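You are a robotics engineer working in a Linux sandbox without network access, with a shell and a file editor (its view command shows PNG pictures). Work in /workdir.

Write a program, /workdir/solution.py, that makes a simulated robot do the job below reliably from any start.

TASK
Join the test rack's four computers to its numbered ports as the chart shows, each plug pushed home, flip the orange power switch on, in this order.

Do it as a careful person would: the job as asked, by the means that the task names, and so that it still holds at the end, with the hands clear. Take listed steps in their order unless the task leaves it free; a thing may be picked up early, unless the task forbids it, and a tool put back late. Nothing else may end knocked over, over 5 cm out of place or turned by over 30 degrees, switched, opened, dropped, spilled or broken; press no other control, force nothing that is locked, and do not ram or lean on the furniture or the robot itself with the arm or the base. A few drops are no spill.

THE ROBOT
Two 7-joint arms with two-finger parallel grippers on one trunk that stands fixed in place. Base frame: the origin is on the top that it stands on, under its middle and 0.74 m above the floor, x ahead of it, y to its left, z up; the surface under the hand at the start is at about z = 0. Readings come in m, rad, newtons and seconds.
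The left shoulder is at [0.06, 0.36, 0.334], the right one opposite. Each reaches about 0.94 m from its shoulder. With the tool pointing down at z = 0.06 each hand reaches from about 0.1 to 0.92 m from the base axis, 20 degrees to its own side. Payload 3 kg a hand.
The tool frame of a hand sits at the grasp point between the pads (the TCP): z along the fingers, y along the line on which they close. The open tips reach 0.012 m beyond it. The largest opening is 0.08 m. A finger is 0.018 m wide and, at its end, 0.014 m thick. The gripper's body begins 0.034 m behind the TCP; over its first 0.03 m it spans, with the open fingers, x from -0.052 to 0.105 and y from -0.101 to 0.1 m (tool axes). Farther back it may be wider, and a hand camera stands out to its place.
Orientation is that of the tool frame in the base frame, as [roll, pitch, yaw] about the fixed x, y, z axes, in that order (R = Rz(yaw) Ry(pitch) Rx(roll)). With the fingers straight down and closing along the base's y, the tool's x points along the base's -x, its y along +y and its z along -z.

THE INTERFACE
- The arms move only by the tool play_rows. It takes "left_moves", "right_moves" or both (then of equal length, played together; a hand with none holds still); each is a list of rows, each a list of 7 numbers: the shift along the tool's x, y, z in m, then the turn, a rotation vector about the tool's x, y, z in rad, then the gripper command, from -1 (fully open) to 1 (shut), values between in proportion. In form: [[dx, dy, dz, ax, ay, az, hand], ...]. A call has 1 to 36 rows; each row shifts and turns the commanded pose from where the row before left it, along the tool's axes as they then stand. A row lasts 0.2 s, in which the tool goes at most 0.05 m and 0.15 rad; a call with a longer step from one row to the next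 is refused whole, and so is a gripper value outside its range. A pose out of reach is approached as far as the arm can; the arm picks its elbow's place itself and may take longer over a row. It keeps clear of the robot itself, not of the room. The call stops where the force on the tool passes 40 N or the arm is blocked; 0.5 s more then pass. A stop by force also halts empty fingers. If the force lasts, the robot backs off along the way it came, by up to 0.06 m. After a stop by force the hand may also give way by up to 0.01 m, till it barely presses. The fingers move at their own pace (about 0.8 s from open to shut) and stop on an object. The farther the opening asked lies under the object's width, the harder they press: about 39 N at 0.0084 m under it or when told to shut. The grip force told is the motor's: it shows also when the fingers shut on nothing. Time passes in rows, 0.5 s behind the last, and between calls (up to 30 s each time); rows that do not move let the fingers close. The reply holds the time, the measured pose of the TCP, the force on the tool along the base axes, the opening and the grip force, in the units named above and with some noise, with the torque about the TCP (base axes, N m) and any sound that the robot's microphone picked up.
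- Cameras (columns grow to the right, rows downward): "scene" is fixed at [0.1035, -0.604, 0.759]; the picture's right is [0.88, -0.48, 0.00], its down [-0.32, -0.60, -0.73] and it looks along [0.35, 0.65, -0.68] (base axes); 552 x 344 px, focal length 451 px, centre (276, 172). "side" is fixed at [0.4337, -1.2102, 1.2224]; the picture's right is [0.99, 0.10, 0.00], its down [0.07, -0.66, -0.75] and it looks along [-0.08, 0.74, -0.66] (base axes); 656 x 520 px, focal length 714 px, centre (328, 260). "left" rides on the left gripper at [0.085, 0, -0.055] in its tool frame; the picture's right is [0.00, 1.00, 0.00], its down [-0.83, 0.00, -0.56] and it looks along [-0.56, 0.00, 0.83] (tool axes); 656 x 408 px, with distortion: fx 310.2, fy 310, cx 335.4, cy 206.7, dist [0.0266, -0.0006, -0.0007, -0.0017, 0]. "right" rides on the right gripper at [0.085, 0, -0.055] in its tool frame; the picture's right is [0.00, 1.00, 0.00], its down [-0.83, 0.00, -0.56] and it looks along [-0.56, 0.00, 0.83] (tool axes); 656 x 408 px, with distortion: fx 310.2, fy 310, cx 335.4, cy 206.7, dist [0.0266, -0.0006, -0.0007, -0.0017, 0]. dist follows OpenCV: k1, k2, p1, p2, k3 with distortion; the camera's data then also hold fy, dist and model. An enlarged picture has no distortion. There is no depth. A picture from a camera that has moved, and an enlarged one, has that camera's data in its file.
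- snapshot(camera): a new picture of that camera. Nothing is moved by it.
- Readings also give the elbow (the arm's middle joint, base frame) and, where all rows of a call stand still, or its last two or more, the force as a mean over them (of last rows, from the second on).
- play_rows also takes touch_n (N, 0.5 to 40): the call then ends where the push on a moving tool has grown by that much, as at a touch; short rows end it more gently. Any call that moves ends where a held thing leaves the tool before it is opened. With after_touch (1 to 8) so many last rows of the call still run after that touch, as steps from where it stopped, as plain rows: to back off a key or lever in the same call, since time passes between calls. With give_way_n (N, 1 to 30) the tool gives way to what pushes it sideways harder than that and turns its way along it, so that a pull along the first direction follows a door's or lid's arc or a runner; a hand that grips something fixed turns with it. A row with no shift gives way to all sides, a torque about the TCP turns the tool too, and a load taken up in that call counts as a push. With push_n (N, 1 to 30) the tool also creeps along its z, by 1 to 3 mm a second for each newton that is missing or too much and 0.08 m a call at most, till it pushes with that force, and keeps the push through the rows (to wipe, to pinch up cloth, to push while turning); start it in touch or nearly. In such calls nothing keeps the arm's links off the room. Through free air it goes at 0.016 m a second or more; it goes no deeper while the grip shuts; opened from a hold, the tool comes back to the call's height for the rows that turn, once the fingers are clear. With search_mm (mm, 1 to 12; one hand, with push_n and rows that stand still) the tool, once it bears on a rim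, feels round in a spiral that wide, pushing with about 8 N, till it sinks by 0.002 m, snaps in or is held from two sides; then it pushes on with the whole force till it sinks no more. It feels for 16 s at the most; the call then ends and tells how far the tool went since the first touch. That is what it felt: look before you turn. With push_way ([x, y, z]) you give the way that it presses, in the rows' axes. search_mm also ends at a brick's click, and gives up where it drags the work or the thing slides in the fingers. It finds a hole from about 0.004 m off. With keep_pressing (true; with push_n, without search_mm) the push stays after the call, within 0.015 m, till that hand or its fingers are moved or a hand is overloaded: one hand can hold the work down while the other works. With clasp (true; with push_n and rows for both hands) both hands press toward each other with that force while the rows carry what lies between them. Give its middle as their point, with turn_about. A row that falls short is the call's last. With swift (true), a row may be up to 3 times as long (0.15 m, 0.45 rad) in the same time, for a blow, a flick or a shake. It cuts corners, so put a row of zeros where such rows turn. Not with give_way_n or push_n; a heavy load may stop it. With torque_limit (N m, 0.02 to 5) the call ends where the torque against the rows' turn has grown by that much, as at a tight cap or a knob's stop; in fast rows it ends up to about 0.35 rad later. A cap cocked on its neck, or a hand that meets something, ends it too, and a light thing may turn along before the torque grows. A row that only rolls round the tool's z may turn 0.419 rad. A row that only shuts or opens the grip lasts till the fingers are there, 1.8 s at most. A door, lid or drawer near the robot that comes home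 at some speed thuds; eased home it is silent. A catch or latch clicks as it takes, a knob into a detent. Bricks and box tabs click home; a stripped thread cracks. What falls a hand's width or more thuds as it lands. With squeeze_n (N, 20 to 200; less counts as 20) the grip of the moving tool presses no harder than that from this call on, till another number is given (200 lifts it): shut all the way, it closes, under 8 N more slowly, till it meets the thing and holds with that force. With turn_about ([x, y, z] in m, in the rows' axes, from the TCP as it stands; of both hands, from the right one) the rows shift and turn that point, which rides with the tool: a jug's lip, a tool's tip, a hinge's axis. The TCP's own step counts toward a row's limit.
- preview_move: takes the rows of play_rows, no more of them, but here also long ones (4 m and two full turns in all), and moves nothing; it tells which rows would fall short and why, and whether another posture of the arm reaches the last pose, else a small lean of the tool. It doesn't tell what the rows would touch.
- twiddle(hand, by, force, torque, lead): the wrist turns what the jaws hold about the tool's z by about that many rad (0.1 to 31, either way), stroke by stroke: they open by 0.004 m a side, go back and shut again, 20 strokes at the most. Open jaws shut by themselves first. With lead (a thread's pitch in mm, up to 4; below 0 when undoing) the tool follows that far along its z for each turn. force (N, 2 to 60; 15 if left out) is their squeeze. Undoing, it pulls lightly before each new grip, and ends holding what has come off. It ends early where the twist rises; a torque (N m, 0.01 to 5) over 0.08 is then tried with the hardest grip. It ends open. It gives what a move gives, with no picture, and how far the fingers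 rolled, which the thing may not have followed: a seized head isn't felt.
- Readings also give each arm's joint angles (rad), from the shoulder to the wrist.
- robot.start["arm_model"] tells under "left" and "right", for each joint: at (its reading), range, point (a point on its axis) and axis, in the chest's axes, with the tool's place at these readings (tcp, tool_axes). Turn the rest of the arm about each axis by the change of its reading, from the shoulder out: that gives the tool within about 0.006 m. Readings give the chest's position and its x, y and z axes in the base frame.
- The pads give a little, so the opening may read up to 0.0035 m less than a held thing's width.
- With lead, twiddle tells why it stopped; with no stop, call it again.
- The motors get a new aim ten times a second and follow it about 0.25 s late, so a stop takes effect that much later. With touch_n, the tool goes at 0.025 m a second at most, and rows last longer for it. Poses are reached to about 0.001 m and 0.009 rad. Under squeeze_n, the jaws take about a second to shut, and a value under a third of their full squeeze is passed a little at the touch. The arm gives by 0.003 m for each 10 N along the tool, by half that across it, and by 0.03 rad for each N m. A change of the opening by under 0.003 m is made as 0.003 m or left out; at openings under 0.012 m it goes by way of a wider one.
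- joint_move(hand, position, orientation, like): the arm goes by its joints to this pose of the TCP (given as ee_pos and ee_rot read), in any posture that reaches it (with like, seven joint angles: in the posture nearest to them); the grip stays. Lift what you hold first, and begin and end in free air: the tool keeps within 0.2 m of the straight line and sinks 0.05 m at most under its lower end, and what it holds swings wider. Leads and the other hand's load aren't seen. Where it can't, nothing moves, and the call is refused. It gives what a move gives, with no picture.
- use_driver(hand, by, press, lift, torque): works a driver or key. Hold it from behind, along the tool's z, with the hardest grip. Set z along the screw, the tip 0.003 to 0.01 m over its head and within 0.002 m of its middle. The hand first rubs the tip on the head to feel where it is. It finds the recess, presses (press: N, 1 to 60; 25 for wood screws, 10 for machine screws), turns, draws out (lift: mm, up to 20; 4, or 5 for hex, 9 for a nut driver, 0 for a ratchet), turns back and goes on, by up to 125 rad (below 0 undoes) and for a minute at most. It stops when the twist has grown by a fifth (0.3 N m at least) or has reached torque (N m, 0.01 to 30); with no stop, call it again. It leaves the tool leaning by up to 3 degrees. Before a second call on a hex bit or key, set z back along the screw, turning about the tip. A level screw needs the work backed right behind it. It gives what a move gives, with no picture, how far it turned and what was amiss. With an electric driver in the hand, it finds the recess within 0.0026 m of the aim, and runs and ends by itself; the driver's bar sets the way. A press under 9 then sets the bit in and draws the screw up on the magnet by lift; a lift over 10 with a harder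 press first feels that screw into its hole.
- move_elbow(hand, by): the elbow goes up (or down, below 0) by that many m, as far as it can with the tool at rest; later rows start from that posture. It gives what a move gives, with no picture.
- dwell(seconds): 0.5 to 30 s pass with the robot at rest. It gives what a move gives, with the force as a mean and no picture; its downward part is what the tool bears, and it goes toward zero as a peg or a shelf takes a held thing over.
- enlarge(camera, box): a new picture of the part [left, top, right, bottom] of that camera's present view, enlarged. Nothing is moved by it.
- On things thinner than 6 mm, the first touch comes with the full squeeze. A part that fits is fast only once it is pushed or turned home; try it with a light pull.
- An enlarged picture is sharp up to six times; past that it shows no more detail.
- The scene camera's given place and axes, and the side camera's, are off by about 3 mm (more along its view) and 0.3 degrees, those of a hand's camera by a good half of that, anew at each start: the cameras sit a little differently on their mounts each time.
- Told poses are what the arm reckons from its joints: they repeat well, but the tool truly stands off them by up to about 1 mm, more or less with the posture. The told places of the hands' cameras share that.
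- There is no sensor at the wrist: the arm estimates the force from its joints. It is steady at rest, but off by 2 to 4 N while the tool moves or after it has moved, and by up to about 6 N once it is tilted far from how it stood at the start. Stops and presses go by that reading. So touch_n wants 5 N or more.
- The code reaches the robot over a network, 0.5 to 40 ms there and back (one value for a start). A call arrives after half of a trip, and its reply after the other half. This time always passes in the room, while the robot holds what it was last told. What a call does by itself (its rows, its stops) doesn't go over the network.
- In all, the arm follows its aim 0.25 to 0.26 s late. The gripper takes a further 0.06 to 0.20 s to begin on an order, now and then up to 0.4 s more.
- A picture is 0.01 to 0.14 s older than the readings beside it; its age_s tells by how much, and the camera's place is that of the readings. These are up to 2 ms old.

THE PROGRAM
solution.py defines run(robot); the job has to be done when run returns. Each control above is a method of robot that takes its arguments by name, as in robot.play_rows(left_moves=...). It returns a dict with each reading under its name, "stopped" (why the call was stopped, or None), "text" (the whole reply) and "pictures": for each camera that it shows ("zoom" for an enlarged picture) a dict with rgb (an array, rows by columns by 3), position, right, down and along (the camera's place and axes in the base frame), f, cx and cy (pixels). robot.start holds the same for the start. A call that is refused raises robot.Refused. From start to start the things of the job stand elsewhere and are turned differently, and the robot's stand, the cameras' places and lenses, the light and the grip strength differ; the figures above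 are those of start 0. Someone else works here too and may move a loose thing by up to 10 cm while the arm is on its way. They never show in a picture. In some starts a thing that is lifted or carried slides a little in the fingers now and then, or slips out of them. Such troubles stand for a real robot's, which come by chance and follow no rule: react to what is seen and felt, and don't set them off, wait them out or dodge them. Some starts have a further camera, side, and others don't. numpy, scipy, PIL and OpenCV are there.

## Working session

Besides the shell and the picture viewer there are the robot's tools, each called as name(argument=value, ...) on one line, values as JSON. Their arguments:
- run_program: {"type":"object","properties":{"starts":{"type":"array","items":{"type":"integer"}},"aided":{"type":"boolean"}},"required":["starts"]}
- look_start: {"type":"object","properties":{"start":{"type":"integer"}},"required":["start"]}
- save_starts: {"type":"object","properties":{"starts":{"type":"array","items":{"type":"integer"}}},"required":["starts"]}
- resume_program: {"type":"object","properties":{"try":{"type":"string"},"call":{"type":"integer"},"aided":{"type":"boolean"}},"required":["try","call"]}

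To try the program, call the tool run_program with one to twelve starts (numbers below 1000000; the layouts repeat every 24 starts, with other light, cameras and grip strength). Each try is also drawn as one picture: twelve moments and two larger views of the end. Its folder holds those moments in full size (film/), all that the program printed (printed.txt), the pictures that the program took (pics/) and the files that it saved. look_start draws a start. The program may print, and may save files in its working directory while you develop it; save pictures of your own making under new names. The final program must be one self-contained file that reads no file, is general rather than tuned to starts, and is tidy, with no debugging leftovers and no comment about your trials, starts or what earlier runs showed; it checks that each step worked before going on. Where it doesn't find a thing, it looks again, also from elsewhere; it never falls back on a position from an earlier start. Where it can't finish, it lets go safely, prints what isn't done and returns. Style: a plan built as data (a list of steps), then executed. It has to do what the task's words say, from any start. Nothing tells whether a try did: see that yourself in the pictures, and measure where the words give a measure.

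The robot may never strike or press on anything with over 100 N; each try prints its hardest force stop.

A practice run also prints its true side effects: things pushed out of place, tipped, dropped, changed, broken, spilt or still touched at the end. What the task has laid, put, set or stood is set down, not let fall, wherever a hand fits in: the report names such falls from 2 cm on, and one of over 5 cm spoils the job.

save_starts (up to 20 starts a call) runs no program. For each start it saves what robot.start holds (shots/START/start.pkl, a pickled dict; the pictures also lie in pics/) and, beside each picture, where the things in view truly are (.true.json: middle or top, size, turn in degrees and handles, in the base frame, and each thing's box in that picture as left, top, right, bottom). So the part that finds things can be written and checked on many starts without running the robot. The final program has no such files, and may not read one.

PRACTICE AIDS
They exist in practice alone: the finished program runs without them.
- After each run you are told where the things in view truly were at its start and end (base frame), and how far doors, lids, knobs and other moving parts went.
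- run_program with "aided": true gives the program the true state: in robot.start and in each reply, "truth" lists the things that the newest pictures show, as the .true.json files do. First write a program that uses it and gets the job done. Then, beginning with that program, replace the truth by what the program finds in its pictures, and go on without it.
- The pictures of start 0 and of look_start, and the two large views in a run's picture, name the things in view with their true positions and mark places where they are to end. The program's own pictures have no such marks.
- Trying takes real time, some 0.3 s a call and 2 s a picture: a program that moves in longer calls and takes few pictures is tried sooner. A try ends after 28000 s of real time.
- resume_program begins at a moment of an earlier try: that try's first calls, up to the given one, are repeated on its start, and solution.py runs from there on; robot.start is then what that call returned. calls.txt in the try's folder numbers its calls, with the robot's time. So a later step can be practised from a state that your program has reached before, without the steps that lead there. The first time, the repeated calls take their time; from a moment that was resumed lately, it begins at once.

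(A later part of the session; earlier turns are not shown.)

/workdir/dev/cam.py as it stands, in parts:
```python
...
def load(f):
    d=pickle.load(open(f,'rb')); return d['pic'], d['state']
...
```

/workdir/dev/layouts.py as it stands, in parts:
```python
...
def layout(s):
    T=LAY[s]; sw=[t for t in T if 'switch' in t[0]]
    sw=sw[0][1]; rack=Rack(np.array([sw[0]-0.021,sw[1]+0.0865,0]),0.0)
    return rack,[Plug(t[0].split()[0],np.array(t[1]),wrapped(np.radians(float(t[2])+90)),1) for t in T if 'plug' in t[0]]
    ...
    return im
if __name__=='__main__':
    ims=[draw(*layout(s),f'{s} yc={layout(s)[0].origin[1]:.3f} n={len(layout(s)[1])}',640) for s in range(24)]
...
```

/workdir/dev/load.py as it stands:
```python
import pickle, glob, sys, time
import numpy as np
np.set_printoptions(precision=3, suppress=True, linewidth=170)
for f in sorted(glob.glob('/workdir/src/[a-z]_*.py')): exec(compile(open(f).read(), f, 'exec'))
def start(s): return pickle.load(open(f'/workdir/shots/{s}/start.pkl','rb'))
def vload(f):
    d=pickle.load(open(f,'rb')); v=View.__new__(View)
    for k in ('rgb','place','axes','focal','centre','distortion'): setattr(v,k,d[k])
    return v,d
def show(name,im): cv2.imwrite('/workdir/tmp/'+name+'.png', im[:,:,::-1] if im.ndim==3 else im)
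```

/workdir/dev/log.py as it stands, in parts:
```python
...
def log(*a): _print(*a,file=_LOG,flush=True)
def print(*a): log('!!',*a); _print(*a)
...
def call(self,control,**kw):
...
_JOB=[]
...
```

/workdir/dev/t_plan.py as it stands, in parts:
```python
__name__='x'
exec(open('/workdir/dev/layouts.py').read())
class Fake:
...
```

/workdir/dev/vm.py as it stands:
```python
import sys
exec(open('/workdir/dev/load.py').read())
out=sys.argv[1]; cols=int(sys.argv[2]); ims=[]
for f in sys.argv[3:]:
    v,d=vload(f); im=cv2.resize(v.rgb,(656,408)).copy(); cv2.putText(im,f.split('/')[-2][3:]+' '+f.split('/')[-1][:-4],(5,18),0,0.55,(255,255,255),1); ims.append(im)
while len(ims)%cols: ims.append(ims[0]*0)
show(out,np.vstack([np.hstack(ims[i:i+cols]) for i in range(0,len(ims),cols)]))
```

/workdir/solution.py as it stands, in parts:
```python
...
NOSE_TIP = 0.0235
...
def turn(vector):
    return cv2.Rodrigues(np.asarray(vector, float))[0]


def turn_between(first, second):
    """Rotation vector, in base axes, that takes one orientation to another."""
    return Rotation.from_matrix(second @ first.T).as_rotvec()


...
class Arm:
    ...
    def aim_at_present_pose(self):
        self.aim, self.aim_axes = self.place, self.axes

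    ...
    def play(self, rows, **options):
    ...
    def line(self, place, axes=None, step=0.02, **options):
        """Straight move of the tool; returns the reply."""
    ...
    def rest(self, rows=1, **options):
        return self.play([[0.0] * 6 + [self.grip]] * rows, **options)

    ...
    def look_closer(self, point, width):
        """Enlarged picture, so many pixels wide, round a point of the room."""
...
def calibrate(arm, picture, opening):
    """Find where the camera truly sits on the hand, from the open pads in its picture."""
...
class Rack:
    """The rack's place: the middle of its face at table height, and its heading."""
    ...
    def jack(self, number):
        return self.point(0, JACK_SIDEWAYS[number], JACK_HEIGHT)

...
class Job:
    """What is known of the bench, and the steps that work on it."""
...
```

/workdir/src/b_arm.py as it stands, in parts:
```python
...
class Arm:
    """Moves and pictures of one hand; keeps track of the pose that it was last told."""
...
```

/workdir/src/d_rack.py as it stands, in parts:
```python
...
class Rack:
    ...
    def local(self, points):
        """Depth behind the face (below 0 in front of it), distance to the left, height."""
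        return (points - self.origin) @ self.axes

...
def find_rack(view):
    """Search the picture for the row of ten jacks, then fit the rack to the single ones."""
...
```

```bash
cd /workdir; cat > dev/mkexp.py <<'E'
"""mkexp.py exp.py start : solution.py = src + log + embedded start + experiment (for resume_program)"""
import sys,pickle,base64,glob,zlib,numpy as np
st=pickle.load(open(f'/workdir/shots/{sys.argv[2]}/start.pkl','rb'))
st={k:v for k,v in st.items() if k!='truth'}
st['pictures']={k:{kk:(vv.tolist() if isinstance(vv,np.ndarray) and kk!='rgb' else vv) for kk,vv in v.items()} for k,v in st['pictures'].items() if k in('left','right')}
for v in st['pictures'].values(): v['rgb']=(v['rgb'].shape,v['rgb'].tobytes())
blob=base64.b64encode(zlib.compress(pickle.dumps(st))).decode()
s=''.join(open(f).read() for f in sorted(glob.glob('/workdir/src/[a-z]_*.py')))+open('/workdir/dev/log.py').read()
s+=f'''
import base64,zlib
def resumed(robot):
    st=pickle.loads(zlib.decompress(base64.b64decode("{blob}")))
    for v in st['pictures'].values():
        v['rgb']=np.frombuffer(v['rgb'][1],np.uint8).reshape(v['rgb'][0])
        for k in ('position','right','down','along'): v[k]=np.array(v[k])
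    class R:
        start=st; Refused=robot.Refused
        def __getattr__(self,n): return getattr(robot,n)
    job=Job(R()); _JOB.append(job)
    for arm in job.arms: calibrate(arm,st['pictures'][arm.side],arm.opening)
    job.arm.readings.update(robot.start)
    job.arm.call('dwell',seconds=0.5)
    for arm in job.arms: arm.aim_at_present_pose(); arm.grip=1.0 if arm.opening<0.016 else float(1-arm.opening/0.04)
    return job
def true_plugs(arm,colour=''):
    return [t for t in arm.readings['truth'] if 'plug' in t['name'] and colour in t['name']]
'''+open(sys.argv[1]).read()
open('/workdir/solution.py','w').write(s)
E
cat > dev/e12.py <<'E'
def run(robot):
    job=resumed(robot); arm=job.arm; job.rack=rack=Rack(np.array([0.415,0.065,0]),0.0)
    def truth():
        arm.look_closer(arm.place,300)
        t=[t for t in true_plugs(arm,'yellow') if t['centre'][2]>0.02][0]; log('   TRUE',t['centre'],t['yaw'],t['tilt'],'rel',(np.array(t['centre'])-arm.place).round(4)); return t
    def tq(): log('     torque',arm.readings['right_torque'],'rot',turn_between(base,arm.axes).round(3))
    base=arm.axes
    for err in (0,0.04,-0.04,0.08,-0.08):
        log('=== err (nose down +)',err)
        arm.line(np.array([0.35,0.211,0.059]),base); t=truth()
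        pitch=-np.radians(t['tilt']-90)
        nose=arm.axes.T@(np.array(t['centre'])+turn([0,pitch,0])@[NOSE_TIP,0,0]-arm.place)
        axes=turn([0,err-pitch,0])@base
        place=rack.jack(1)-axes@nose
        arm.line(place-0.02*rack.inward,axes,step=0.01); arm.line(place-0.004*rack.inward,step=0.008); tq()
        arm.line(place+0.004*rack.inward,step=0.002,touch_n=7); tq()
        way=(arm.axes.T@rack.inward).tolist()
        r=arm.rest(3,push_n=20,search_mm=4,push_way=way); tq(); log('   depth',(arm.place-place).round(4))
        if 'snap' not in r['text']:
            r=arm.rest(6,push_n=30,push_way=way); tq(); log('   depth',(arm.place-place).round(4))
        if 'snap' not in r['text']:
            ax=arm.axes.T@rack.left
            rows=[[0,0,0,*(ax*a).tolist(),1] for a in [-0.02]*4+[0.02]*8+[-0.02]*4]
            r=arm.play(rows,push_n=20,push_way=way,turn_about=nose.tolist()); tq(); log('   depth',(arm.place-place).round(4))
        truth()
        arm.line(arm.place-0.028*rack.inward,step=0.002); tq()
E
python dev/mkexp.py dev/e12.py 0; ls shots | tr '\n' ' '
```

```text
0 1 10 11 12 13 14 15 16 17 18 19 2 20 21 22 23 3 4 5 6 7 8 9 
```

resume_program(try="014_start0", call=238, aided=true)

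```text
start 0: the program ran to its end; ended at 428 s after 45 calls; force stops 0; side effects: pb yellow lead a is still touched; picture: runs/015_start0/film.png
truly, at the start (base frame, m): red patch lead middle [0.223, 0.264, 0.003]; red plug middle [0.197, 0.14, 0.006], turned 176.0 degrees; red plug middle [0.24, 0.135, 0.006], turned 179.0 degrees; yellow patch lead middle [0.282, 0.273, 0.004]; yellow plug middle [0.336, 0.154, 0.006], turned -146.0 degrees; yellow plug middle [0.37, 0.183, 0.006], turned -150.0 degrees; green patch lead middle [0.185, -0.142, 0.003]; green plug middle [0.184, -0.013, 0.006], turned -9.0 degrees; green plug middle [0.227, -0.021, 0.006], turned -9.0 degrees; blue patch lead middle [0.27, -0.153, 0.003]; blue plug middle [0.297, -0.027, 0.006], turned -22.0 degrees; blue plug middle [0.338, -0.044, 0.006], turned -22.0 degrees; orange power switch middle [0.436, -0.021, 0.089], slid to 0.0 (shut 0.0, open 0.016); patch chart middle [0.644, -0.033, 0.187], turned -91.0 degrees; air station hood middle [0.325, -0.32, 0.032], turned -90.0 degrees; scrap tray middle [0.44, -0.412, 0.011], turned -90.0 degrees
truly, at the end (base frame, m): red patch lead middle [0.213, 0.265, 0.003]; red plug middle [0.165, 0.143, 0.006], turned 165.0 degrees; red plug middle [0.207, 0.14, 0.006], turned 165.0 degrees; yellow patch lead middle [0.291, 0.261, 0.012]; yellow plug middle [0.39, 0.211, 0.045], turned -92.0 degrees; yellow plug middle [0.389, 0.178, 0.006], turned -137.0 degrees; green patch lead middle [0.185, -0.141, 0.003]; green plug middle [0.184, -0.013, 0.006], turned -9.0 degrees; green plug middle [0.227, -0.02, 0.006], turned -9.0 degrees; blue patch lead middle [0.281, -0.056, 0.026]; blue plug middle [0.405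, -0.015, 0.048], turned -90.0 degrees; blue plug middle [0.405, -0.081, 0.048], turned -90.0 degrees; orange power switch middle [0.436, -0.021, 0.089], slid to 0.0 (shut 0.0, open 0.016); patch chart middle [0.644, -0.033, 0.187], turned -91.0 degrees
truly, parts that move: orange power switch slides from 0 (shut) to 16 (open) mm: 0 at the start, 0 to 0 on the way, 0 at the end
```

```bash
cd /workdir; sed 's/STOP stopped.*the right tool went//' runs/015_start0/log.txt | grep -v PIC | cut -c1-200
```

```text
< calibrate [. 0.861]
< calibrate [. 0.742]
  346 r dwell 350.7 210.8 58.6 F 1 -2 1 w13.1  
=== err (nose down +) 0
  347 r play_ 349.9 211.2 58.5 F 2 -2 1 w13.1  
   TRUE [0.352, 0.211, 0.048] -90.0 90 rel [ 0.0021 -0.0002 -0.0105]
  348 r play_ 368.8 211.5 57.8 F -0 -2 0 w13.1  
  349 r play_ 384.8 211.6 58.7 F -1 -2 -0 w13.1  
     torque [0.44, -0.33, 0.01] rot [0. 0. 0.]
  351 r play_ 391.8 211.3 58.4 F -4 -2 0 w13.1  
     torque [0.22, -0.08, -0.09] rot [-0.002  0.001 -0.   ]
  354 r play_ 402.0 210.8 58.9 F -3 -2 2 w13.1   since the first touch: [0.0095, -0.0005, 0.0004] heard: snap
     torque [0.33, -0.23, -0.19] rot [-0.003  0.018  0.005]
   depth [ 0.0126 -0.0004  0.0004]
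   TRUE [0.404, 0.211, 0.048] -90.0 89 rel [ 0.002   0.0002 -0.0109]
  358 r play_ 373.7 210.4 59.5 F 3 -0 -0 w13.1   heard: pop
     torque [0.28, 0.28, 0.08] rot [-0.006  0.022  0.005]
=== err (nose down +) 0.04
  359 r play_ 349.7 210.0 60.2 F 2 -1 0 w13.1  
   TRUE [0.352, 0.21, 0.05] -90.0 89 rel [ 0.0023  0.     -0.0102]
  360 r play_ 369.0 210.5 59.6 F -1 -2 1 w13.1  
  361 r play_ 385.2 210.0 60.0 F -2 -2 -1 w13.1  
     torque [0.4, -0.29, 0.0] rot [-0.001  0.024  0.005]
  362 r play_ 391.8 210.8 59.1 F -3 -2 -2 w13.1  
     torque [0.34, -0.34, -0.09] rot [-0.004  0.026  0.007]
  365 r play_ 400.3 211.3 59.2 F 2 -0 -0 w13.1   since the first touch: [0.0073, 0.0005, 0.0]
     torque [0.4, -0.27, 0.03] rot [-0.006  0.038  0.002]
   depth [0.0109 0.0002 0.0002]
  367 r play_ 402.8 211.7 59.1 F -29 -11 7 w13.1   heard: snap
     torque [0.21, -0.25, -0.17] rot [-0.016  0.052  0.007]
   depth [0.0134 0.0006 0.0001]
   TRUE [0.405, 0.211, 0.049] -90.0 88 rel [ 0.0022 -0.0007 -0.0101]
  370 r play_ 388.1 211.2 59.0 F 2 -1 -0 w13.1   heard: pop
     torque [0.29, 0.01, -0.01] rot [-0.009  0.041  0.004]
=== err (nose down +) -0.04
  371 r play_ 363.1 210.4 59.0 F 3 -3 0 w13.1  
   TRUE [0.366, 0.211, 0.049] -90.0 91 rel [ 0.0029  0.0006 -0.01  ]
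  372 r play_ 381.8 209.3 57.3 F -1 -2 1 w13.1  
  374 r play_ 394.6 210.9 57.4 F -8 3 0 w13.1  
     torque [0.14, -0.33, 0.26] rot [ 0.004 -0.03  -0.002]
  375 r play_ 395.6 211.0 57.4 F 0 3 -0 w13.1  TOUCH
     torque [0.22, -0.18, 0.16] rot [ 0.002 -0.029  0.   ]
  382 r play_ 401.8 211.5 58.1 F -2 -3 2 w13.1   since the first touch: [0.0063, 0.0005, 0.0007] heard: snap
     torque [0.36, -0.22, -0.04] rot [-0.007  0.001 -0.021]
   depth [0.0133 0.0011 0.0008]
   TRUE [0.404, 0.211, 0.048] -91.0 91 rel [ 0.0022 -0.0005 -0.0101]
  386 r play_ 373.8 212.2 58.2 F 4 -3 -1 w13.1   heard: pop
     torque [0.44, 0.27, 0.01] rot [-0.007 -0.    -0.023]
=== err (nose down +) 0.08
  387 r play_ 349.4 211.8 59.5 F 3 -2 -1 w13.1  
   TRUE [0.352, 0.212, 0.049] -90.0 91 rel [ 0.0026  0.0002 -0.0105]
  388 r play_ 369.5 211.3 60.8 F 0 -1 -0 w13.1  
  389 r play_ 385.1 210.5 60.8 F 0 -0 0 w13.1  
     torque [0.14, -0.2, -0.09] rot [0.006 0.094 0.002]
  391 r play_ 392.6 210.8 60.5 F -2 -2 -2 w13.1  
     torque [0.4, -0.19, -0.05] rot [0.004 0.097 0.002]
  397 r play_ 396.6 211.7 60.4 F -1 -2 -0 w13.1   since the first touch: [0.0037, 0.0008, -0.0001]
     torque [0.25, -0.08, -0.06] rot [-0.008  0.108 -0.019]
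   depth [ 0.0065  0.0009 -0.0003]
  399 r play_ 397.7 211.8 60.4 F -30 -13 9 w13.1  
     torque [0.3, 0.0, -0.19] rot [-0.018  0.123 -0.016]
   depth [ 0.0076  0.001  -0.0003]
  402 r play_ 402.5 212.0 59.3 F -21 -7 3 w13.1   heard: snap
     torque [0.2, -0.31, -0.05] rot [-0.011  0.11  -0.007]
   depth [ 0.0124  0.0012 -0.0014]
   TRUE [0.403, 0.212, 0.049] -90.0 87 rel [ 0.0005  0.     -0.0103]
  406 r play_ 383.6 211.6 61.0 F 2 -3 -1 w13.1   heard: pop
     torque [0.48, -0.01, -0.08] rot [-0.008  0.106 -0.023]
=== err (nose down +) -0.08
  407 r play_ 359.3 210.5 60.4 F 2 -3 0 w13.1  
   TRUE [0.361, 0.211, 0.05] -90.0 94 rel [ 0.0017  0.0005 -0.0104]
  408 r play_ 379.3 210.0 58.2 F -0 -1 2 w13.1  
  409 r play_ 391.7 211.4 56.6 F -5 1 -2 w13.1  
     torque [0.48, -0.25, 0.11] rot [ 0.004 -0.005 -0.009]
  410 r play_ 395.2 211.4 56.7 F 1 2 -1 w13.1  TOUCH
     torque [0.3, -0.18, 0.03] rot [ 0.002 -0.008 -0.012]
  422 r play_ 397.2 211.5 57.2 F 1 -2 -0 w13.1   since the first touch: [0.0018, 0.0005, 0.0004]
     torque [0.32, 0.05, -0.03] rot [ 0.002  0.01  -0.031]
   depth [0.0074 0.0012 0.0007]
  424 r play_ 402.7 211.9 57.4 F -29 -11 7 w13.1   heard: snap
     torque [0.21, 0.02, -0.17] rot [-0.007  0.024 -0.023]
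   depth [0.0129 0.0016 0.0009]
   TRUE [0.405, 0.212, 0.047] -91.0 92 rel [ 0.0023  0.0001 -0.0104]
  428 r play_ 388.0 211.6 55.1 F 3 -2 1 w13.1   heard: pop
     torque [0.38, 0.22, -0.14] rot [ 0.     0.003 -0.03 ]
```

```bash
cd /workdir; cat > dev/t_head.py <<'E'
exec(open('/workdir/dev/load.py').read())
import os
class FR:
    def __init__(s,st): s.start=st
for d in sorted(glob.glob('runs/01[34]_start*')):
    s=int(d.split('start')[1]); st=start(s)
    fs=sorted(glob.glob(d+'/v00[01]_*.pkl'))
    if not fs: print(d,os.listdir(d)[:20]); continue
    arm=Arm(FR(st),dict(st),'right'); nom=arm.camera_place.copy(),arm.camera_axes.copy()
    ch,sc=calibrate(arm,st['pictures']['right'],0.08)
    print(d,'cal',ch*1e3,round(sc,2))
    for f in fs:
        v,D=vload(f)
        for name,(cp,ca) in (('nom',nom),('cal',(arm.camera_place,arm.camera_axes)),('tr ',(arm.camera_place,nom[1]))):
            v.place=D['tcp']+D['tool']@cp; v.axes=ca@D['tool'].T
            r=find_rack(v); print('   ',name,(r.origin*1e3).round(1),round(r.heading,4),end='')
        print()
E
python dev/t_head.py
```

```text
runs/013_start18 cal [-1.175  0.059  0.82   0.248] 0.83Traceback (most recent call last):
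  File "/workdir/dev/t_head.py", line 16, in <module>
    r=find_rack(v); print('   ',name,(r.origin*1e3).round(1),round(r.heading,4),end='')
  File "/workdir/src/d_rack.py", line 76, in find_rack
    raise Trouble("the rack's jacks are not in view")
Trouble: the rack's jacks are not in view
```

```bash
cd /workdir; ls runs/013_start18 | head -30; sed -i "s/r=find_rack(v); print('   ',name,(r.origin\*1e3).round(1),round(r.heading,4),end='')/\n            try: r=find_rack(v); print('   ',name,(r.origin*1e3).round(1),round(r.heading,4),end='')\n            except Trouble: pass/; s/v.axes=ca@D\['tool'\].T/v.axes=ca@D['tool'].T/" dev/t_head.py; python dev/t_head.py
```

```text
calls.txt
film
film.png
pics
printed.txt
solution.py
v000_chart.pkl
v001_chartz.pkl
v002_rack.pkl
v003_rack.pkl
v004_label.pkl
v005_label.pkl
v006_label.pkl
v007_over.pkl
v008_hover.pkl
v009_hzoom.pkl
v010_held.pkl
v011_nose.pkl
v012_blocked.pkl
v013_done.pkl
v014_over.pkl
v015_hover.pkl
v016_hzoom.pkl
v017_held.pkl
v018_nose.pkl
v019_blocked.pkl
v020_done.pkl
v021_over.pkl
v022_over.pkl
v023_over.pkl
runs/013_start18 cal [-1.175  0.059  0.82   0.248] 0.83


runs/013_start2 cal [ 3.198 -0.55  -1.726  6.351] 0.79


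runs/013_start8 cal [ 2.458 -0.395 -1.11  -1.322] 0.74


runs/013_start9 cal [-0.911  0.831  1.423  1.478] 0.86


runs/014_start0 cal [-0.296 -3.131 -3.814  1.657] 0.86
    nom [410.3  68.8   0. ] 0.013    cal [414.  66.   0.] 0.0157    tr  [414.1  66.    0. ] 0.0136
    nom [410.6  69.3   0. ] 0.0116    cal [414.3  66.3   0. ] 0.014    tr  [414.3  66.3   0. ] 0.0116
runs/014_start14 cal [0.009 1.564 1.968 2.17 ] 0.86
    nom [417.2  13.1   0. ] -0.0047    cal [415.5  15.1   0. ] 0.0001    tr  [415.4  15.1   0. ] -0.003
    nom [416.8  13.2   0. ] -0.0031    cal [415.   14.7   0. ] 0.0001    tr  [415.   14.7   0. ] -0.003
runs/014_start2 cal [ 3.198 -0.55  -1.726  6.351] 0.79
    nom [418.6  65.4   0. ] 0.0001    cal [415.9  64.8   0. ] 0.0095    tr  [416.   64.8   0. ] -0.0
    nom [419.   65.8   0. ] -0.0019    cal [416.4  65.1   0. ] 0.0073    tr  [416.4  65.1   0. ] -0.0026
```

```bash
cd /workdir/runs/014_start14; python - <<'E'
import re
L=open('log.txt').read().split('\n')
n=0
for i,l in enumerate(L):
    if 'PIC' in l and 'loose' in l: print(l[6:10],' '.join(re.sub(r',6\|','|',t).replace(',90)',')') for t in l.split()[2:]))
    if l.startswith('< rake_stroke') and not L[i+1].startswith('< rake_stroke'):
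        m=re.findall(r'\[\[? ?([-\d.]+) +([-\d.]+) +([-\d.]+) *\]',l)
        ev=[]
        for k in L[i+1:i+9]:
            if 'TOUCH' in k or 'STOP' in k: ev.append(' '.join(k.split()[3:10]))
        print('   RAKE',l.split()[2][1:],m[0],'->',m[-1][0],ev)
    if l.startswith(('> take','!!','> plug_in')) and 'moved first' not in l: print('  ',l[:110])
E
```

```text
v006 b(354,-10|88) b(310,-8|89) g(225,-24|74) g(183,-12|75) r(241,84|-97) r(198,90|-97) y(391,138|-91) y(347,139|-91)
   RAKE y(348,138|-90|0.94) ('0.3701', '0.1583', '0.0155') -> -0. []
v007 b(354,-10|88) b(310,-8|89) g(225,-24|74) g(183,-12|75) r(239,85|-86) r(198,90|-97) y(391,138|-91) y(252,154|-113)
   RAKE y(392,139|-91|0.95) ('0.3899', '0.1587', '0.0168') -> -0. ['385.2 158.9 25.6 F -2 4 -1']
v008 b(354,-10|88) b(310,-8|89) g(225,-24|74) g(183,-12|75) r(239,85|-86) r(198,90|-97) y(392,138|-90) y(252,154|-113)
   RAKE y(393,138|-89|0.97) ('0.389', '0.1583', '0.0168') -> -0. ['384.4 159.4 25.5 F -2 1 -1']
v009 b(354,-10|88) b(310,-8|89) g(225,-24|74) g(183,-12|75) r(239,85|-86) r(198,90|-97) y(392,138|-89) y(252,154|-113)
   RAKE y(392,137|-91|0.95) ('0.3895', '0.157', '0.0168') -> -0. ['385.4 157.7 25.3 F -1 2 -1']
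v010 b(354,-10|88) b(310,-8|89) g(225,-24|74) g(183,-12|75) r(239,85|-86) r(198,90|-97) y(394,138|-88) y(252,154|-113)
   RAKE y(394,138|-88|0.96) ('0.3893', '0.1581', '0.0168') -> -0. ['385.2 158.7 25.1 F -0 2 -1']
v011 b(354,-10|88) b(310,-8|89) g(225,-24|74) g(183,-12|75) r(239,85|-86) r(198,90|-97) y(394,138|-88) y(252,154|-113)
   RAKE y(395,138|-88|0.97) ('0.3897', '0.1577', '0.0168') -> -0. ['385.5 158.2 25.3 F -1 1 -1']
v012 b(354,-10|88) b(310,-8|89) g(225,-24|74) g(183,-12|75) r(239,85|-86) r(198,90|-97) y(394,137|-87) y(252,154|-113)
   RAKE y(394,138|-87|0.95) ('0.3892', '0.1577', '0.0168') -> -0. ['384.9 157.8 25.1 F -2 0 -2']
v013 b(354,-10|88) b(310,-8|89) g(225,-24|74) g(183,-12|75) r(239,85|-86) r(198,90|-97) y(394,138|-87) y(252,154|-113)
   RAKE y(394,137|-88|0.97) ('0.3899', '0.1573', '0.0168') -> -0. ['385.7 158.1 25.3 F -2 3 -1']
v014 b(354,-10|88) b(310,-8|89) g(225,-24|74) g(183,-12|75) r(239,85|-86) r(198,90|-97) y(394,138|-87) y(252,154|-113)
   RAKE y(395,137|-84|0.95) ('0.3892', '0.1572', '0.0168') -> -0. ['385.3 157.4 24.8 F -1 2 0']
v015 b(354,-10|88) b(310,-8|89) g(225,-24|74) g(183,-12|75) r(239,85|-86) r(198,90|-97) y(395,138|-86) y(252,154|-113)
   RAKE y(396,138|-88|0.95) ('0.3896', '0.158', '0.0168') -> -0. ['386.2 158.8 24.4 F -1 1 -1']
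v016 b(354,-10|88) b(310,-8|89) g(225,-24|74) g(183,-12|75) r(239,85|-86) r(198,90|-97) y(396,139|-85) y(252,154|-113)
   RAKE y(397,139|-84|0.97) ('0.3891', '0.1586', '0.0168') -> -0. ['385.2 159.2 24.1 F -1 1 -1']
v017 b(354,-10|88) b(310,-8|89) g(225,-24|74) g(183,-12|75) r(239,85|-86) r(198,90|-97) y(397,139|-85) y(252,154|-113)
   RAKE y(397,139|-86|0.97) ('0.3892', '0.1589', '0.0168') -> -0. ['384.9 159.2 23.4 F -1 2 -2']
v018 b(354,-10|88) b(310,-8|89) g(225,-24|74) g(183,-12|75) r(239,85|-86) r(198,90|-97) y(397,139|-85) y(252,154|-113)
   RAKE y(398,139|-87|0.95) ('0.3896', '0.1594', '0.0168') -> -0. ['385.7 159.6 23.9 F -1 2 -3']
v019 b(354,-10|88) b(310,-8|89) g(225,-24|74) g(183,-12|75) r(239,85|-86) r(198,90|-97) y(397,139|-85) y(252,154|-113)
   RAKE y(398,139|-84|0.97) ('0.3895', '0.1592', '0.0168') -> -0. ['386.0 159.6 23.6 F 0 2 -1']
   > plug_in yellow 1
v020 b(354,-10|88) b(310,-8|89) g(225,-24|74) g(183,-12|75) r(239,85|-86) r(198,90|-97) y(398,140|-85) y(252,154|-113)
   > take y(253,153|-114|0.96) G(sk0.0 t0.05 r0.00 a-3 o25 REV) .
   !! plug yellow into jack 1: the yellow plug did not go home
   !! letting go: the arm was stopped on its way
   > plug_in yellow 1
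v023 b(354,-10|88) b(310,-8|89) g(225,-24|74) g(183,-12|75) r(225,85|-103) r(198,90|-97) y(396,163,49|-5,87) y(396,141|-50)
   RAKE y(397,140|-50|0.98) ('0.3898', '0.1557', '0.0168') -> -0. ['367.9 157.1 52.6 F -4 2 4', '367.7 157.0 53.5 F -3 2 -1']
   > plug_in yellow 1
v024 b(354,-10|88) b(310,-8|89) g(225,-24|74) g(183,-12|75) r(225,85|-103) r(197,90|-96) y(396,141|-47) y(390,153,18|-14,96)
   RAKE y(396,142|-48|0.92) ('0.3891', '0.1567', '0.0168') -> -0. ['379.5 157.6 35.1 F -0 2 1']
   > plug_in yellow 1
v025 b(354,-10|88) b(310,-8|89) g(225,-24|74) g(183,-12|75) r(225,85|-103) r(197,90|-96) y(398,138|-51) y(393,151,18|-18,96)
   RAKE y(399,139|-54|0.92) ('0.389', '0.1551', '0.0168') -> -0. ['378.2 156.3 35.0 F -5 2 0']
   > plug_in yellow 1
v026 b(354,-10|88) b(310,-8|89) g(225,-24|74) g(183,-12|75) r(225,85|-103) r(197,90|-96) y(398,137|-51) y(393,150,18|-18,98)
   RAKE y(399,138|-53|0.92) ('0.389', '0.1543', '0.0168') -> -0. ['378.5 155.4 35.0 F -3 2 2']
   > plug_in yellow 1
v027 b(354,-10|88) b(310,-8|89) g(225,-24|74) g(183,-12|75) r(225,85|-103) r(197,90|-96) y(398,136|-50) y(393,149,18|-18,98)
   RAKE y(399,137|-53|0.92) ('0.3896', '0.1533', '0.0168') -> -0. ['378.9 154.9 35.2 F -2 1 -1']
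   > plug_in yellow 1
v028 b(354,-10|88) b(310,-8|89) g(225,-24|74) g(183,-12|75) r(225,85|-103) r(197,90|-96) y(398,133|-50) y(393,147,18|-20,97)
   RAKE y(398,135|-55|0.92) ('0.3893', '0.151', '0.0168') -> -0. ['377.8 152.4 34.9 F -2 2 -0']
   > plug_in yellow 1
v029 b(354,-10|88) b(310,-8|89) g(225,-24|74) g(183,-12|75) r(225,85|-103) r(197,90|-96) y(398,132|-50) y(393,146,18|-20,98)
   RAKE y(398,133|-55|0.92) ('0.3893', '0.1496', '0.0168') -> -0. ['378.5 150.1 34.9 F -3 2 1']
   !! Not done: plug yellow into jack 1
   > plug_in yellow 2
v030 b(354,-10|88) b(310,-8|89) g(225,-24|74) g(183,-12|75) r(225,85|-103) r(197,90|-96) y(398,131|-50) y(393,145,18|-22,99)
   RAKE y(399,131|-55|0.92) ('0.3893', '0.1475', '0.0168') -> -0. ['378.9 148.7 34.9 F -4 4 -1']
   > plug_in yellow 2
v031 b(354,-10|88) b(310,-8|89) g(225,-24|74) g(183,-12|75) r(225,85|-103) r(197,90|-96) y(398,129|-51) y(393,144,18|-23,99)
   RAKE y(398,129|-60|0.93) ('0.3894', '0.1466', '0.0168') -> -0. ['378.8 147.2 34.6 F -4 3 -1']
   > plug_in yellow 2
v032 b(354,-10|88) b(310,-8|89) g(225,-24|74) g(183,-12|75) r(225,85|-103) r(197,90|-96) y(398,128|-52) y(393,142,17|-22,100)
   RAKE y(399,128|-57|0.94) ('0.3897', '0.1448', '0.0168') -> -0. ['379.5 146.3 34.9 F -3 4 -2']
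   > plug_in yellow 2
v033 b(354,-10|88) b(310,-8|89) g(225,-24|74) g(183,-12|75) r(225,85|-103) r(197,90|-96) y(399,125|-52) y(393,141,17|-24,99)
   RAKE y(399,125|-58|0.94) ('0.3891', '0.1424', '0.0168') -> -0. ['378.8 143.4 34.3 F -4 2 1']
   > plug_in yellow 2
v034 b(354,-10|88) b(310,-8|89) g(225,-24|74) g(183,-12|75) r(225,85|-103) r(197,90|-96) y(399,124|-53) y(393,140,17|-24,100)
   RAKE y(399,124|-60|0.94) ('0.3891', '0.1411', '0.0168') -> -0. ['379.2 142.2 33.3 F -4 3 0']
   > plug_in yellow 2
v035 b(354,-10|88) b(310,-8|89) g(225,-24|74) g(183,-12|75) r(225,85|-103) r(197,90|-96) y(399,121|-54) y(393,139,17|-25,100)
   RAKE y(399,121|-60|0.95) ('0.3893', '0.1386', '0.0168') -> -0. ['380.0 139.4 32.0 F -5 3 -0']
   > plug_in yellow 2
v036 b(354,-10|88) b(310,-8|89) g(225,-24|74) g(183,-12|75) r(225,85|-103) r(197,90|-96) y(399,119|-54) y(393,138,17|-26,101)
   RAKE y(399,119|-62|0.95) ('0.3897', '0.137', '0.0168') -> -0. ['380.0 138.1 33.3 F -1 3 -2']
   > plug_in yellow 2
v037 b(354,-10|88) b(310,-8|89) g(225,-24|74) g(183,-12|75) r(225,85|-103) r(197,90|-96) y(399,118|-54) y(393,137,16|-26,100)
   RAKE y(399,119|-61|0.95) ('0.3894', '0.136', '0.0168') -> -0. ['380.0 137.1 31.8 F -4 2 -0']
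   !! Not done: plug yellow into jack 2
   > plug_in blue 8
v038 b(354,-10|88) b(310,-8|89) g(225,-24|74) g(183,-12|75) r(225,85|-103) r(197,90|-96) y(399,117|-55) y(393,136,16|-26,100)
   > take b(311,-9|88|0.97) G(sk0.0 t0.05 r-0.12 a-3 o25) .
   > plug_in blue 7
v041 b(405,-131,48|0) b(343,-47|72) g(225,-24|74) g(183,-12|75) r(225,85|-103) r(197,90|-96) y(399,117|-55) y(393,136,16|-26,100)
   RAKE b(343,-48|72|0.97) ('0.3654', '-0.0667', '0.0155') -> -0. []
   > plug_in blue 7
v042 b(405,-131,48|0) b(299,-36|88) g(225,-24|74) g(183,-12|75) r(225,85|-103) r(197,90|-96) y(399,117|-55) y(393,136,16|-26,100)
   > take b(300,-36|89|0.97) G(sk0.0 t0.05 r0.00 a-3 o25) .
   > plug_in red 0
v045 b(405,-131,48|0) b(405,-65,48|0) g(225,-24|74) g(183,-12|75) r(225,85|-103) r(197,90|-96) y(399,117|-55) y(393,136,16|-26,100)
   RAKE r(225,84|-105|0.97) ('0.2534', '0.1038', '0.0148') -> -0. []
   > plug_in red 0
v046 b(405,-131,48|0) b(405,-65,48|0) g(225,-24|74) g(183,-12|75) r(202,88|-109) r(187,91|-102) y(399,117|-54) y(393,137,16|-26,100)
   RAKE r(201,93|18|0.91) ('0.2418', '0.0872', '0.0148') -> -0. []
   > plug_in red 0
v047 b(405,-131,48|0) b(405,-65,48|0) g(225,-24|74) g(183,-12|75) r(188,92|-116) r(173,94|-108) y(399,117|-54) y(393,137,16|-26,100)
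   RAKE r(188,91|-118|0.92) ('0.2236', '0.1091', '0.0148') -> -0. []
   > plug_in red 0
v048 b(405,-131,48|0) b(405,-65,48|0) g(225,-24|74) g(183,-12|75) r(169,90|-113) r(156,98|-109) y(399,117|-54) y(393,137,16|-25,100)
   RAKE r(170,99|15|0.91) ('0.2115', '0.094', '0.0148') -> -0. []
   > plug_in red 0
v049 b(405,-131,48|0) b(405,-65,48|0) g(225,-24|74) g(183,-12|75) r(158,93|-118) r(146,101|-115) y(399,117|-53) y(393,136,16|-24,100)
   RAKE r(160,101|9|0.91) ('0.2013', '0.0976', '0.0148') -> -0. []
   > plug_in red 0
v050 b(405,-131,48|0) b(405,-65,48|0) g(225,-24|74) g(183,-12|75) r(147,95|-121) r(135,104|-118) y(399,117|-53) y(393,136,16|-24,100)
   RAKE r(149,103|6|0.91) ('0.1896', '0.1011', '0.0148') -> -0. []
   > plug_in red 0
v051 b(405,-131,48|0) b(405,-65,48|0) g(225,-24|74) g(183,-12|75) r(134,98|-124) r(123,108|-121) y(399,117|-53) y(393,136,16|-23,100)
   RAKE r(137,106|2|0.91) ('0.178', '0.1052', '0.0148') -> -0. []
   > plug_in red 0
v052 b(405,-131,48|0) b(405,-65,48|0) g(225,-24|74) g(183,-12|75) r(121,98|-126) r(112,111|-122) y(399,117|-52) y(393,136,16|-21,99)
   > take r(123,98|-84|0.96) G(sk0.0 t0.25 r0.00 a-3 o25 REV) .
   !! plug red into jack 0: the red plug is no longer where it was seen
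   !! Not done: plug red into jack 0
   > plug_in red 6
v054 b(405,-131,48|0) b(405,-65,48|0) g(225,-24|74) g(183,-12|75) r(121,98|-126) r(112,111|-122) y(399,117|-52) y(393,136,16|-21,99)
   > take r(123,98|-82|0.95) G(sk0.0 t0.05 r0.00 a-3 o25 REV) .
   !! plug red into jack 6: the red plug is no longer where it was seen
   > plug_in red 6
v056 b(405,-131,48|0) b(405,-65,48|0) g(225,-24|74) g(183,-12|75) r(121,98|-126) r(112,111|-122) y(399,117|-52) y(393,136,16|-21,99)
   > take r(123,116|99|0.86) G(sk0.0 t0.05 r0.00 a-3 o25) .
   !! plug red into jack 6: something is in the fingers' way at the red plug
   > plug_in red 6
v058 b(405,-131,48|0) b(405,-65,48|0) g(225,-24|74) g(183,-12|75) r(121,98|-126) r(112,111|-122) y(399,117|-52) y(393,136,16|-21,99)
   > take r(122,99|-128|0.93) G(sk0.2 t0.25 r0.00 a1 o29 REV) .
   !! plug red into jack 6: something is in the fingers' way at the red plug
   > plug_in red 6
v060 b(405,-131,48|0) b(405,-65,48|0) g(225,-24|74) g(183,-12|75) r(121,99|-127) r(112,111|-122) y(398,116|-52) y(393,136,16|-21,99)
v061 b(405,-131,48|0) b(405,-65,48|0) g(225,-24|74) g(183,-12|75) r(121,99|-127) r(112,111|-122) y(398,116|-52) y(393,136,16|-21,99)
   > take r(122,98|-127|0.93) G(sk0.4 t0.05 r0.00 a1 o33 REV) .
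   !! plug red into jack 6: something is in the fingers' way at the red plug
   > plug_in red 6
v063 b(405,-131,48|0) b(405,-65,48|0) g(225,-24|74) g(183,-12|75) r(121,99|-127) r(112,111|-122) y(398,116|-52) y(393,136,16|-21,99)
   > take r(124,99|-78|0.94) G(sk0.0 t0.05 r0.00 a-3 o25 REV) .
   !! plug red into jack 6: the red plug is no longer where it was seen
   > plug_in red 6
v065 b(405,-131,48|0) b(405,-65,48|0) g(225,-24|74) g(183,-12|75) r(121,99|-127) r(112,111|-122) y(398,116|-52) y(393,136,16|-21,99)
   > take r(123,100|-82|0.94) G(sk0.0 t0.05 r0.00 a-3 o25 REV) .
   !! plug red into jack 6: the red plug is no longer where it was seen
   > plug_in red 6
v067 b(405,-131,48|0) b(405,-65,48|0) g(225,-24|74) g(183,-12|75) r(121,99|-127) r(112,111|-122) y(398,116|-52) y(393,136,16|-21,99)
   > take r(124,99|-78|0.94) G(sk0.0 t0.05 r0.00 a-3 o25 REV) .
   !! plug red into jack 6: the red plug is no longer where it was seen
   > plug_in red 6
v069 b(405,-131,48|0) b(405,-65,48|0) g(225,-24|74) g(183,-12|75) r(121,99|-127) r(112,111|-122) y(398,116|-52) y(393,136,16|-21,99)
   > take r(123,100|-81|0.95) G(sk0.0 t0.05 r0.00 a-3 o25 REV) .
   !! plug red into jack 6: the red plug is no longer where it was seen
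   !! Not done: plug red into jack 6
   > plug_in green 9
v071 b(405,-131,48|0) b(405,-65,48|0) g(225,-24|74) g(183,-12|75) r(121,99|-127) r(112,111|-122) y(398,116|-52) y(393,136,16|-21,99)
   > take g(226,-24|74|0.96) G(sk0.0 t0.05 r0.00 a-3 o25) .
   > plug_in green 4
v074 b(405,-131,48|0) b(405,-65,48|0) g(405,-201,48|0) g(184,-12|88) r(121,99|-127) r(112,111|-122) y(398,116|-52) y(393,136,16|-21,99)
   > take g(185,-13|89|0.93) G(sk0.0 t0.05 r0.00 a-3 o25) .
```

```bash
cd /workdir; cat dev/layouts.py; cat > dev/t_lay.py <<'E'
exec(open('/workdir/dev/load.py').read()); exec(open('/workdir/dev/layouts.py').read().split("if __name__")[0])
for s in range(24):
    rack,plugs=layout(s)[:2]
    print('%2d yc%4.0f'%(s,rack.origin[1]*1e3),' '.join('%s(%4.0f,%4.0f|%4.0f)'%(p.colour[0],*rack.local(p.place)[:2]*1e3,np.degrees(p.heading)) for p in sorted(plugs,key=lambda p:('yellow red blue green'.split().index(p.colour),-p.place[0]))))
E
python dev/t_lay.py
```

```text
exec(open('/workdir/dev/load.py').read())
LAY=pickle.load(open('/workdir/tmp/L.pkl','rb'))
def layout(s):
    T=LAY[s]; sw=[t for t in T if 'switch' in t[0]]
    sw=sw[0][1]; rack=Rack(np.array([sw[0]-0.021,sw[1]+0.0865,0]),0.0)
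    return rack,[Plug(t[0].split()[0],np.array(t[1]),wrapped(np.radians(float(t[2])+90)),1) for t in T if 'plug' in t[0]]
COL={'red':(220,40,40),'yellow':(200,170,0),'green':(30,160,50),'blue':(40,80,220)}
def draw(rack,P,title='',k=850):
    im=np.full((int(0.30*k),int(0.6*k),3),235,np.uint8)
    px=lambda p:np.round(np.stack([(0.3-(p[...,1]-rack.origin[1]))*k,(0.43-p[...,0])*k],-1)).astype(np.int32)
    cv2.line(im,px(rack.point(0,.25,0)),px(rack.point(0,-.25,0)),(0,0,0),2); cv2.line(im,px(rack.point(-.108,.3,0)),px(rack.point(-.108,-.3,0)),(180,180,180),1)
    for j in range(10): cv2.circle(im,px(rack.jack(j)),3,(90,0,120),-1)
    for y in (.36,-.36): cv2.circle(im,px(np.array([.06,y,0])),int(.33*k),(150,200,200),1)
    for p in P:
        cv2.fillPoly(im,[px(p.points([-.0175,-.01,.0105,.0105,-.01,-.0175],[.003,.007,.007,-.007,-.007,-.003]))],COL[p.colour])
        cv2.polylines(im,[px(p.points([.0105,.0235,.0235,.0105],[.006,.006,-.006,-.006]))],True,(90,90,90))
        cv2.polylines(im,[px(p.points([-.0175,-.1]))],False,COL[p.colour],2)
    cv2.putText(im,title,(4,im.shape[0]-8),0,0.5,(0,0,0),1); im[-1]=0; im[:,-1]=0
    return im
if __name__=='__main__':
    ims=[draw(*layout(s),f'{s} yc={layout(s)[0].origin[1]:.3f} n={len(layout(s)[1])}',640) for s in range(24)]
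    show('a',np.vstack([np.hstack(ims[i*4:i*4+4]) for i in range(6)]))
 0 yc  65 y( -45, 118| -60) y( -79,  89| -56) r(-175,  70| -91) r(-218,  75| -94) b( -77,-109|  68) b(-118, -92|  68) g(-188, -86|  81) g(-231, -78|  81)
 1 yc  65 y( -57,  69|-109) y( -99,  82|-109) r(-143,  82| -72) r(-185,  69| -72) b( -44,-139|  66) b( -85,-122|  66) g(-176,-138| 100) g(-219,-150| 101)
 2 yc  65 y( -69,  63|-116) y(-108,  82|-116) r(-178,  82|-119) r(-216, 104|-119) b( -34,  -2|  91) b( -78,  -3|  91) g(-181,-105|  91) g(-225,-105|  91)
 3 yc  65 y( -59, 110|-116) y( -98, 128|-116) r(-205,  18|-111) r(-247,  33|-111) b( -90, -19|  80) b(-133, -11|  80) g( -93,-154|  87) g(-136,-152|  88)
 4 yc  65 y( -36,  71| -96) y( -80,  76| -96) r(-157,  53|-111) r(-198,  69|-111) b( -84, -58|  87) b(-128, -56|  87) g( -31,-166|  85) g( -75,-162|  85)
 5 yc 115 y( -66,  92|-112) y(-107, 109|-112) r(-154,  32|-106) r(-196,  45|-106) b( -62,   8|  84) b(-106,  12|  84) g(-195, -64|  98) g(-238, -69|  98)
 6 yc  16 y( -33,  22|-108) y( -75,  34|-108) r(-201,  22| -64) r(-240,   2| -64) b( -86, -72| 103) b(-129, -80| 103) g(-177,-124| 111) g(-218,-140| 111)
 7 yc  65 y(-102,  29|-104) y(-145,  40|-104) r(-124, 136|-100) r(-167, 144|-100) b( -79,-111|  92) b(-123,-113|  93) g(-150, -26| 100) g(-193, -34| 100)
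 8 yc 115 y( -42, 120| -97) y( -86, 124| -97) r(-130, 120| -87) r(-174, 118| -87) b( -40,  55| 113) b( -80,  38| 113) g(-198, -32| 110) g(-239, -47| 110)
 9 yc  16 y( -63,  46|-111) y(-104,  62|-111) r(-170,  30|-109) r(-212,  44|-109) b( -53,-146| 118) b( -92,-166| 118) g(-167, -76| 103) g(-210, -86| 103)
10 yc  65 y( -40,  29|-106) y( -82,  42|-106) r(-154,  18|-113) r(-195,  35|-112) b( -62,-142|  87) b(-106,-139|  87) g(-176,-113|  61) g(-215, -92|  61)
11 yc  65 y( -54,  95| -85) y( -97,  93| -83) r(-155,  97|-114) r(-196, 125|-114) b( -37, -48|  74) b( -81, -15|  70) g(-182,  25| 119) g(-221,   5| 120)
12 yc 165 y( -88,  44|-110) y(-130,  59|-110) r(-130, 140| -89) r(-174, 140| -89) b( -55,-157| 114) b( -95,-176| 114) g(-150, -10|  57) g(-187,  14|  57)
13 yc  65 y( -52, 102| -66) y( -92,  84| -66) r(-158,  53| -82) r(-202,  46| -82) b( -56, -30|  75) b( -99,  -5|  69) g(-156, -32| 108) g(-200, -47| 104)
14 yc  16 y( -24, 123| -91) y( -68, 124| -91) r(-174,  68| -97) r(-217,  74| -97) b( -61, -26|  88) b(-105, -24|  89) g(-190, -40|  74) g(-232, -28|  75)
15 yc  16 y( -40, 149| -61) y( -84, 147| -64) r(-187,  26| -99) r(-231,  26|-102) b( -52, -30| 113) b( -92, -46| 113) g(-134,-140|  71) g(-175,-126|  71)
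16 yc  65 y( -91,  39|-102) y(-134,  48|-102) r(-185,  87| -94) r(-229,  89| -94) b( -29,-146|  90) b( -73,-146|  90) g(-153, -88|  94) g(-197, -91|  94)
17 yc  16 y( -57,  76| -84) y(-100,  72| -83) r(-149,  44| -54) r(-184,  18| -53) b( -47, -82|  69) b( -89, -73|  70) g(-173,-110| 108) g(-209, -96| 104)
18 yc 165 y(-133,  34| -71) y(-175,  19| -71) r(-139, 142| -74) r(-182, 130| -73) b( -87,-112| 119) b(-125,-134| 119) g(-198, -85| 122) g(-235,-109| 122)
19 yc  16 y( -68,  54| -53) y(-103,  27| -53) r(-158, 114| -80) r(-202, 108| -80) b( -33,-188|  87) b( -77,-186|  87) g(-172,  -8| 126) g(-208, -34| 126)
20 yc  16 y( -54, 108| -80) y( -98, 100| -80) r(-190,  22| -75) r(-232,  12| -75) b( -56, -10|  62) b( -94,  12|  61) g(-166, -72| 131) g(-195, -80| 128)
21 yc  16 y( -96,  46| -71) y(-137,  32| -71) r(-176, 104|-121) r(-213, 128|-121) b( -71, -86|  88) b(-113, -78|  87) g(-160, -82| 103) g(-196, -88| 104)
22 yc  65 y( -41,  92|-113) y( -81, 108|-113) r(-186,  92| -89) r(-230,  91| -89) b( -34,  -8|  87) b( -78,  -6|  88) g(-146,  10| 105) g(-184,  -4| 111)
23 yc  65 y(-113,  27|-111) y(-154,  43|-111) r(-128, 132| -67) r(-168, 116| -67) b( -46, -98| 104) b( -89,-108| 106) g(-149, -68|  55) g(-185, -42|  55)
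```

```bash
cd /workdir; python dev/vm.py m 2 runs/014_start0/v018_loose_plugs.pkl runs/014_start0/v021_loose_plugs.pkl runs/014_start2/v080_loose_plugs.pkl runs/014_start2/v101_loose_plugs.pkl runs/014_start14/v071_loose_plugs.pkl runs/014_start14/v074_loose_plugs.pkl
```

```text
(no output)
```

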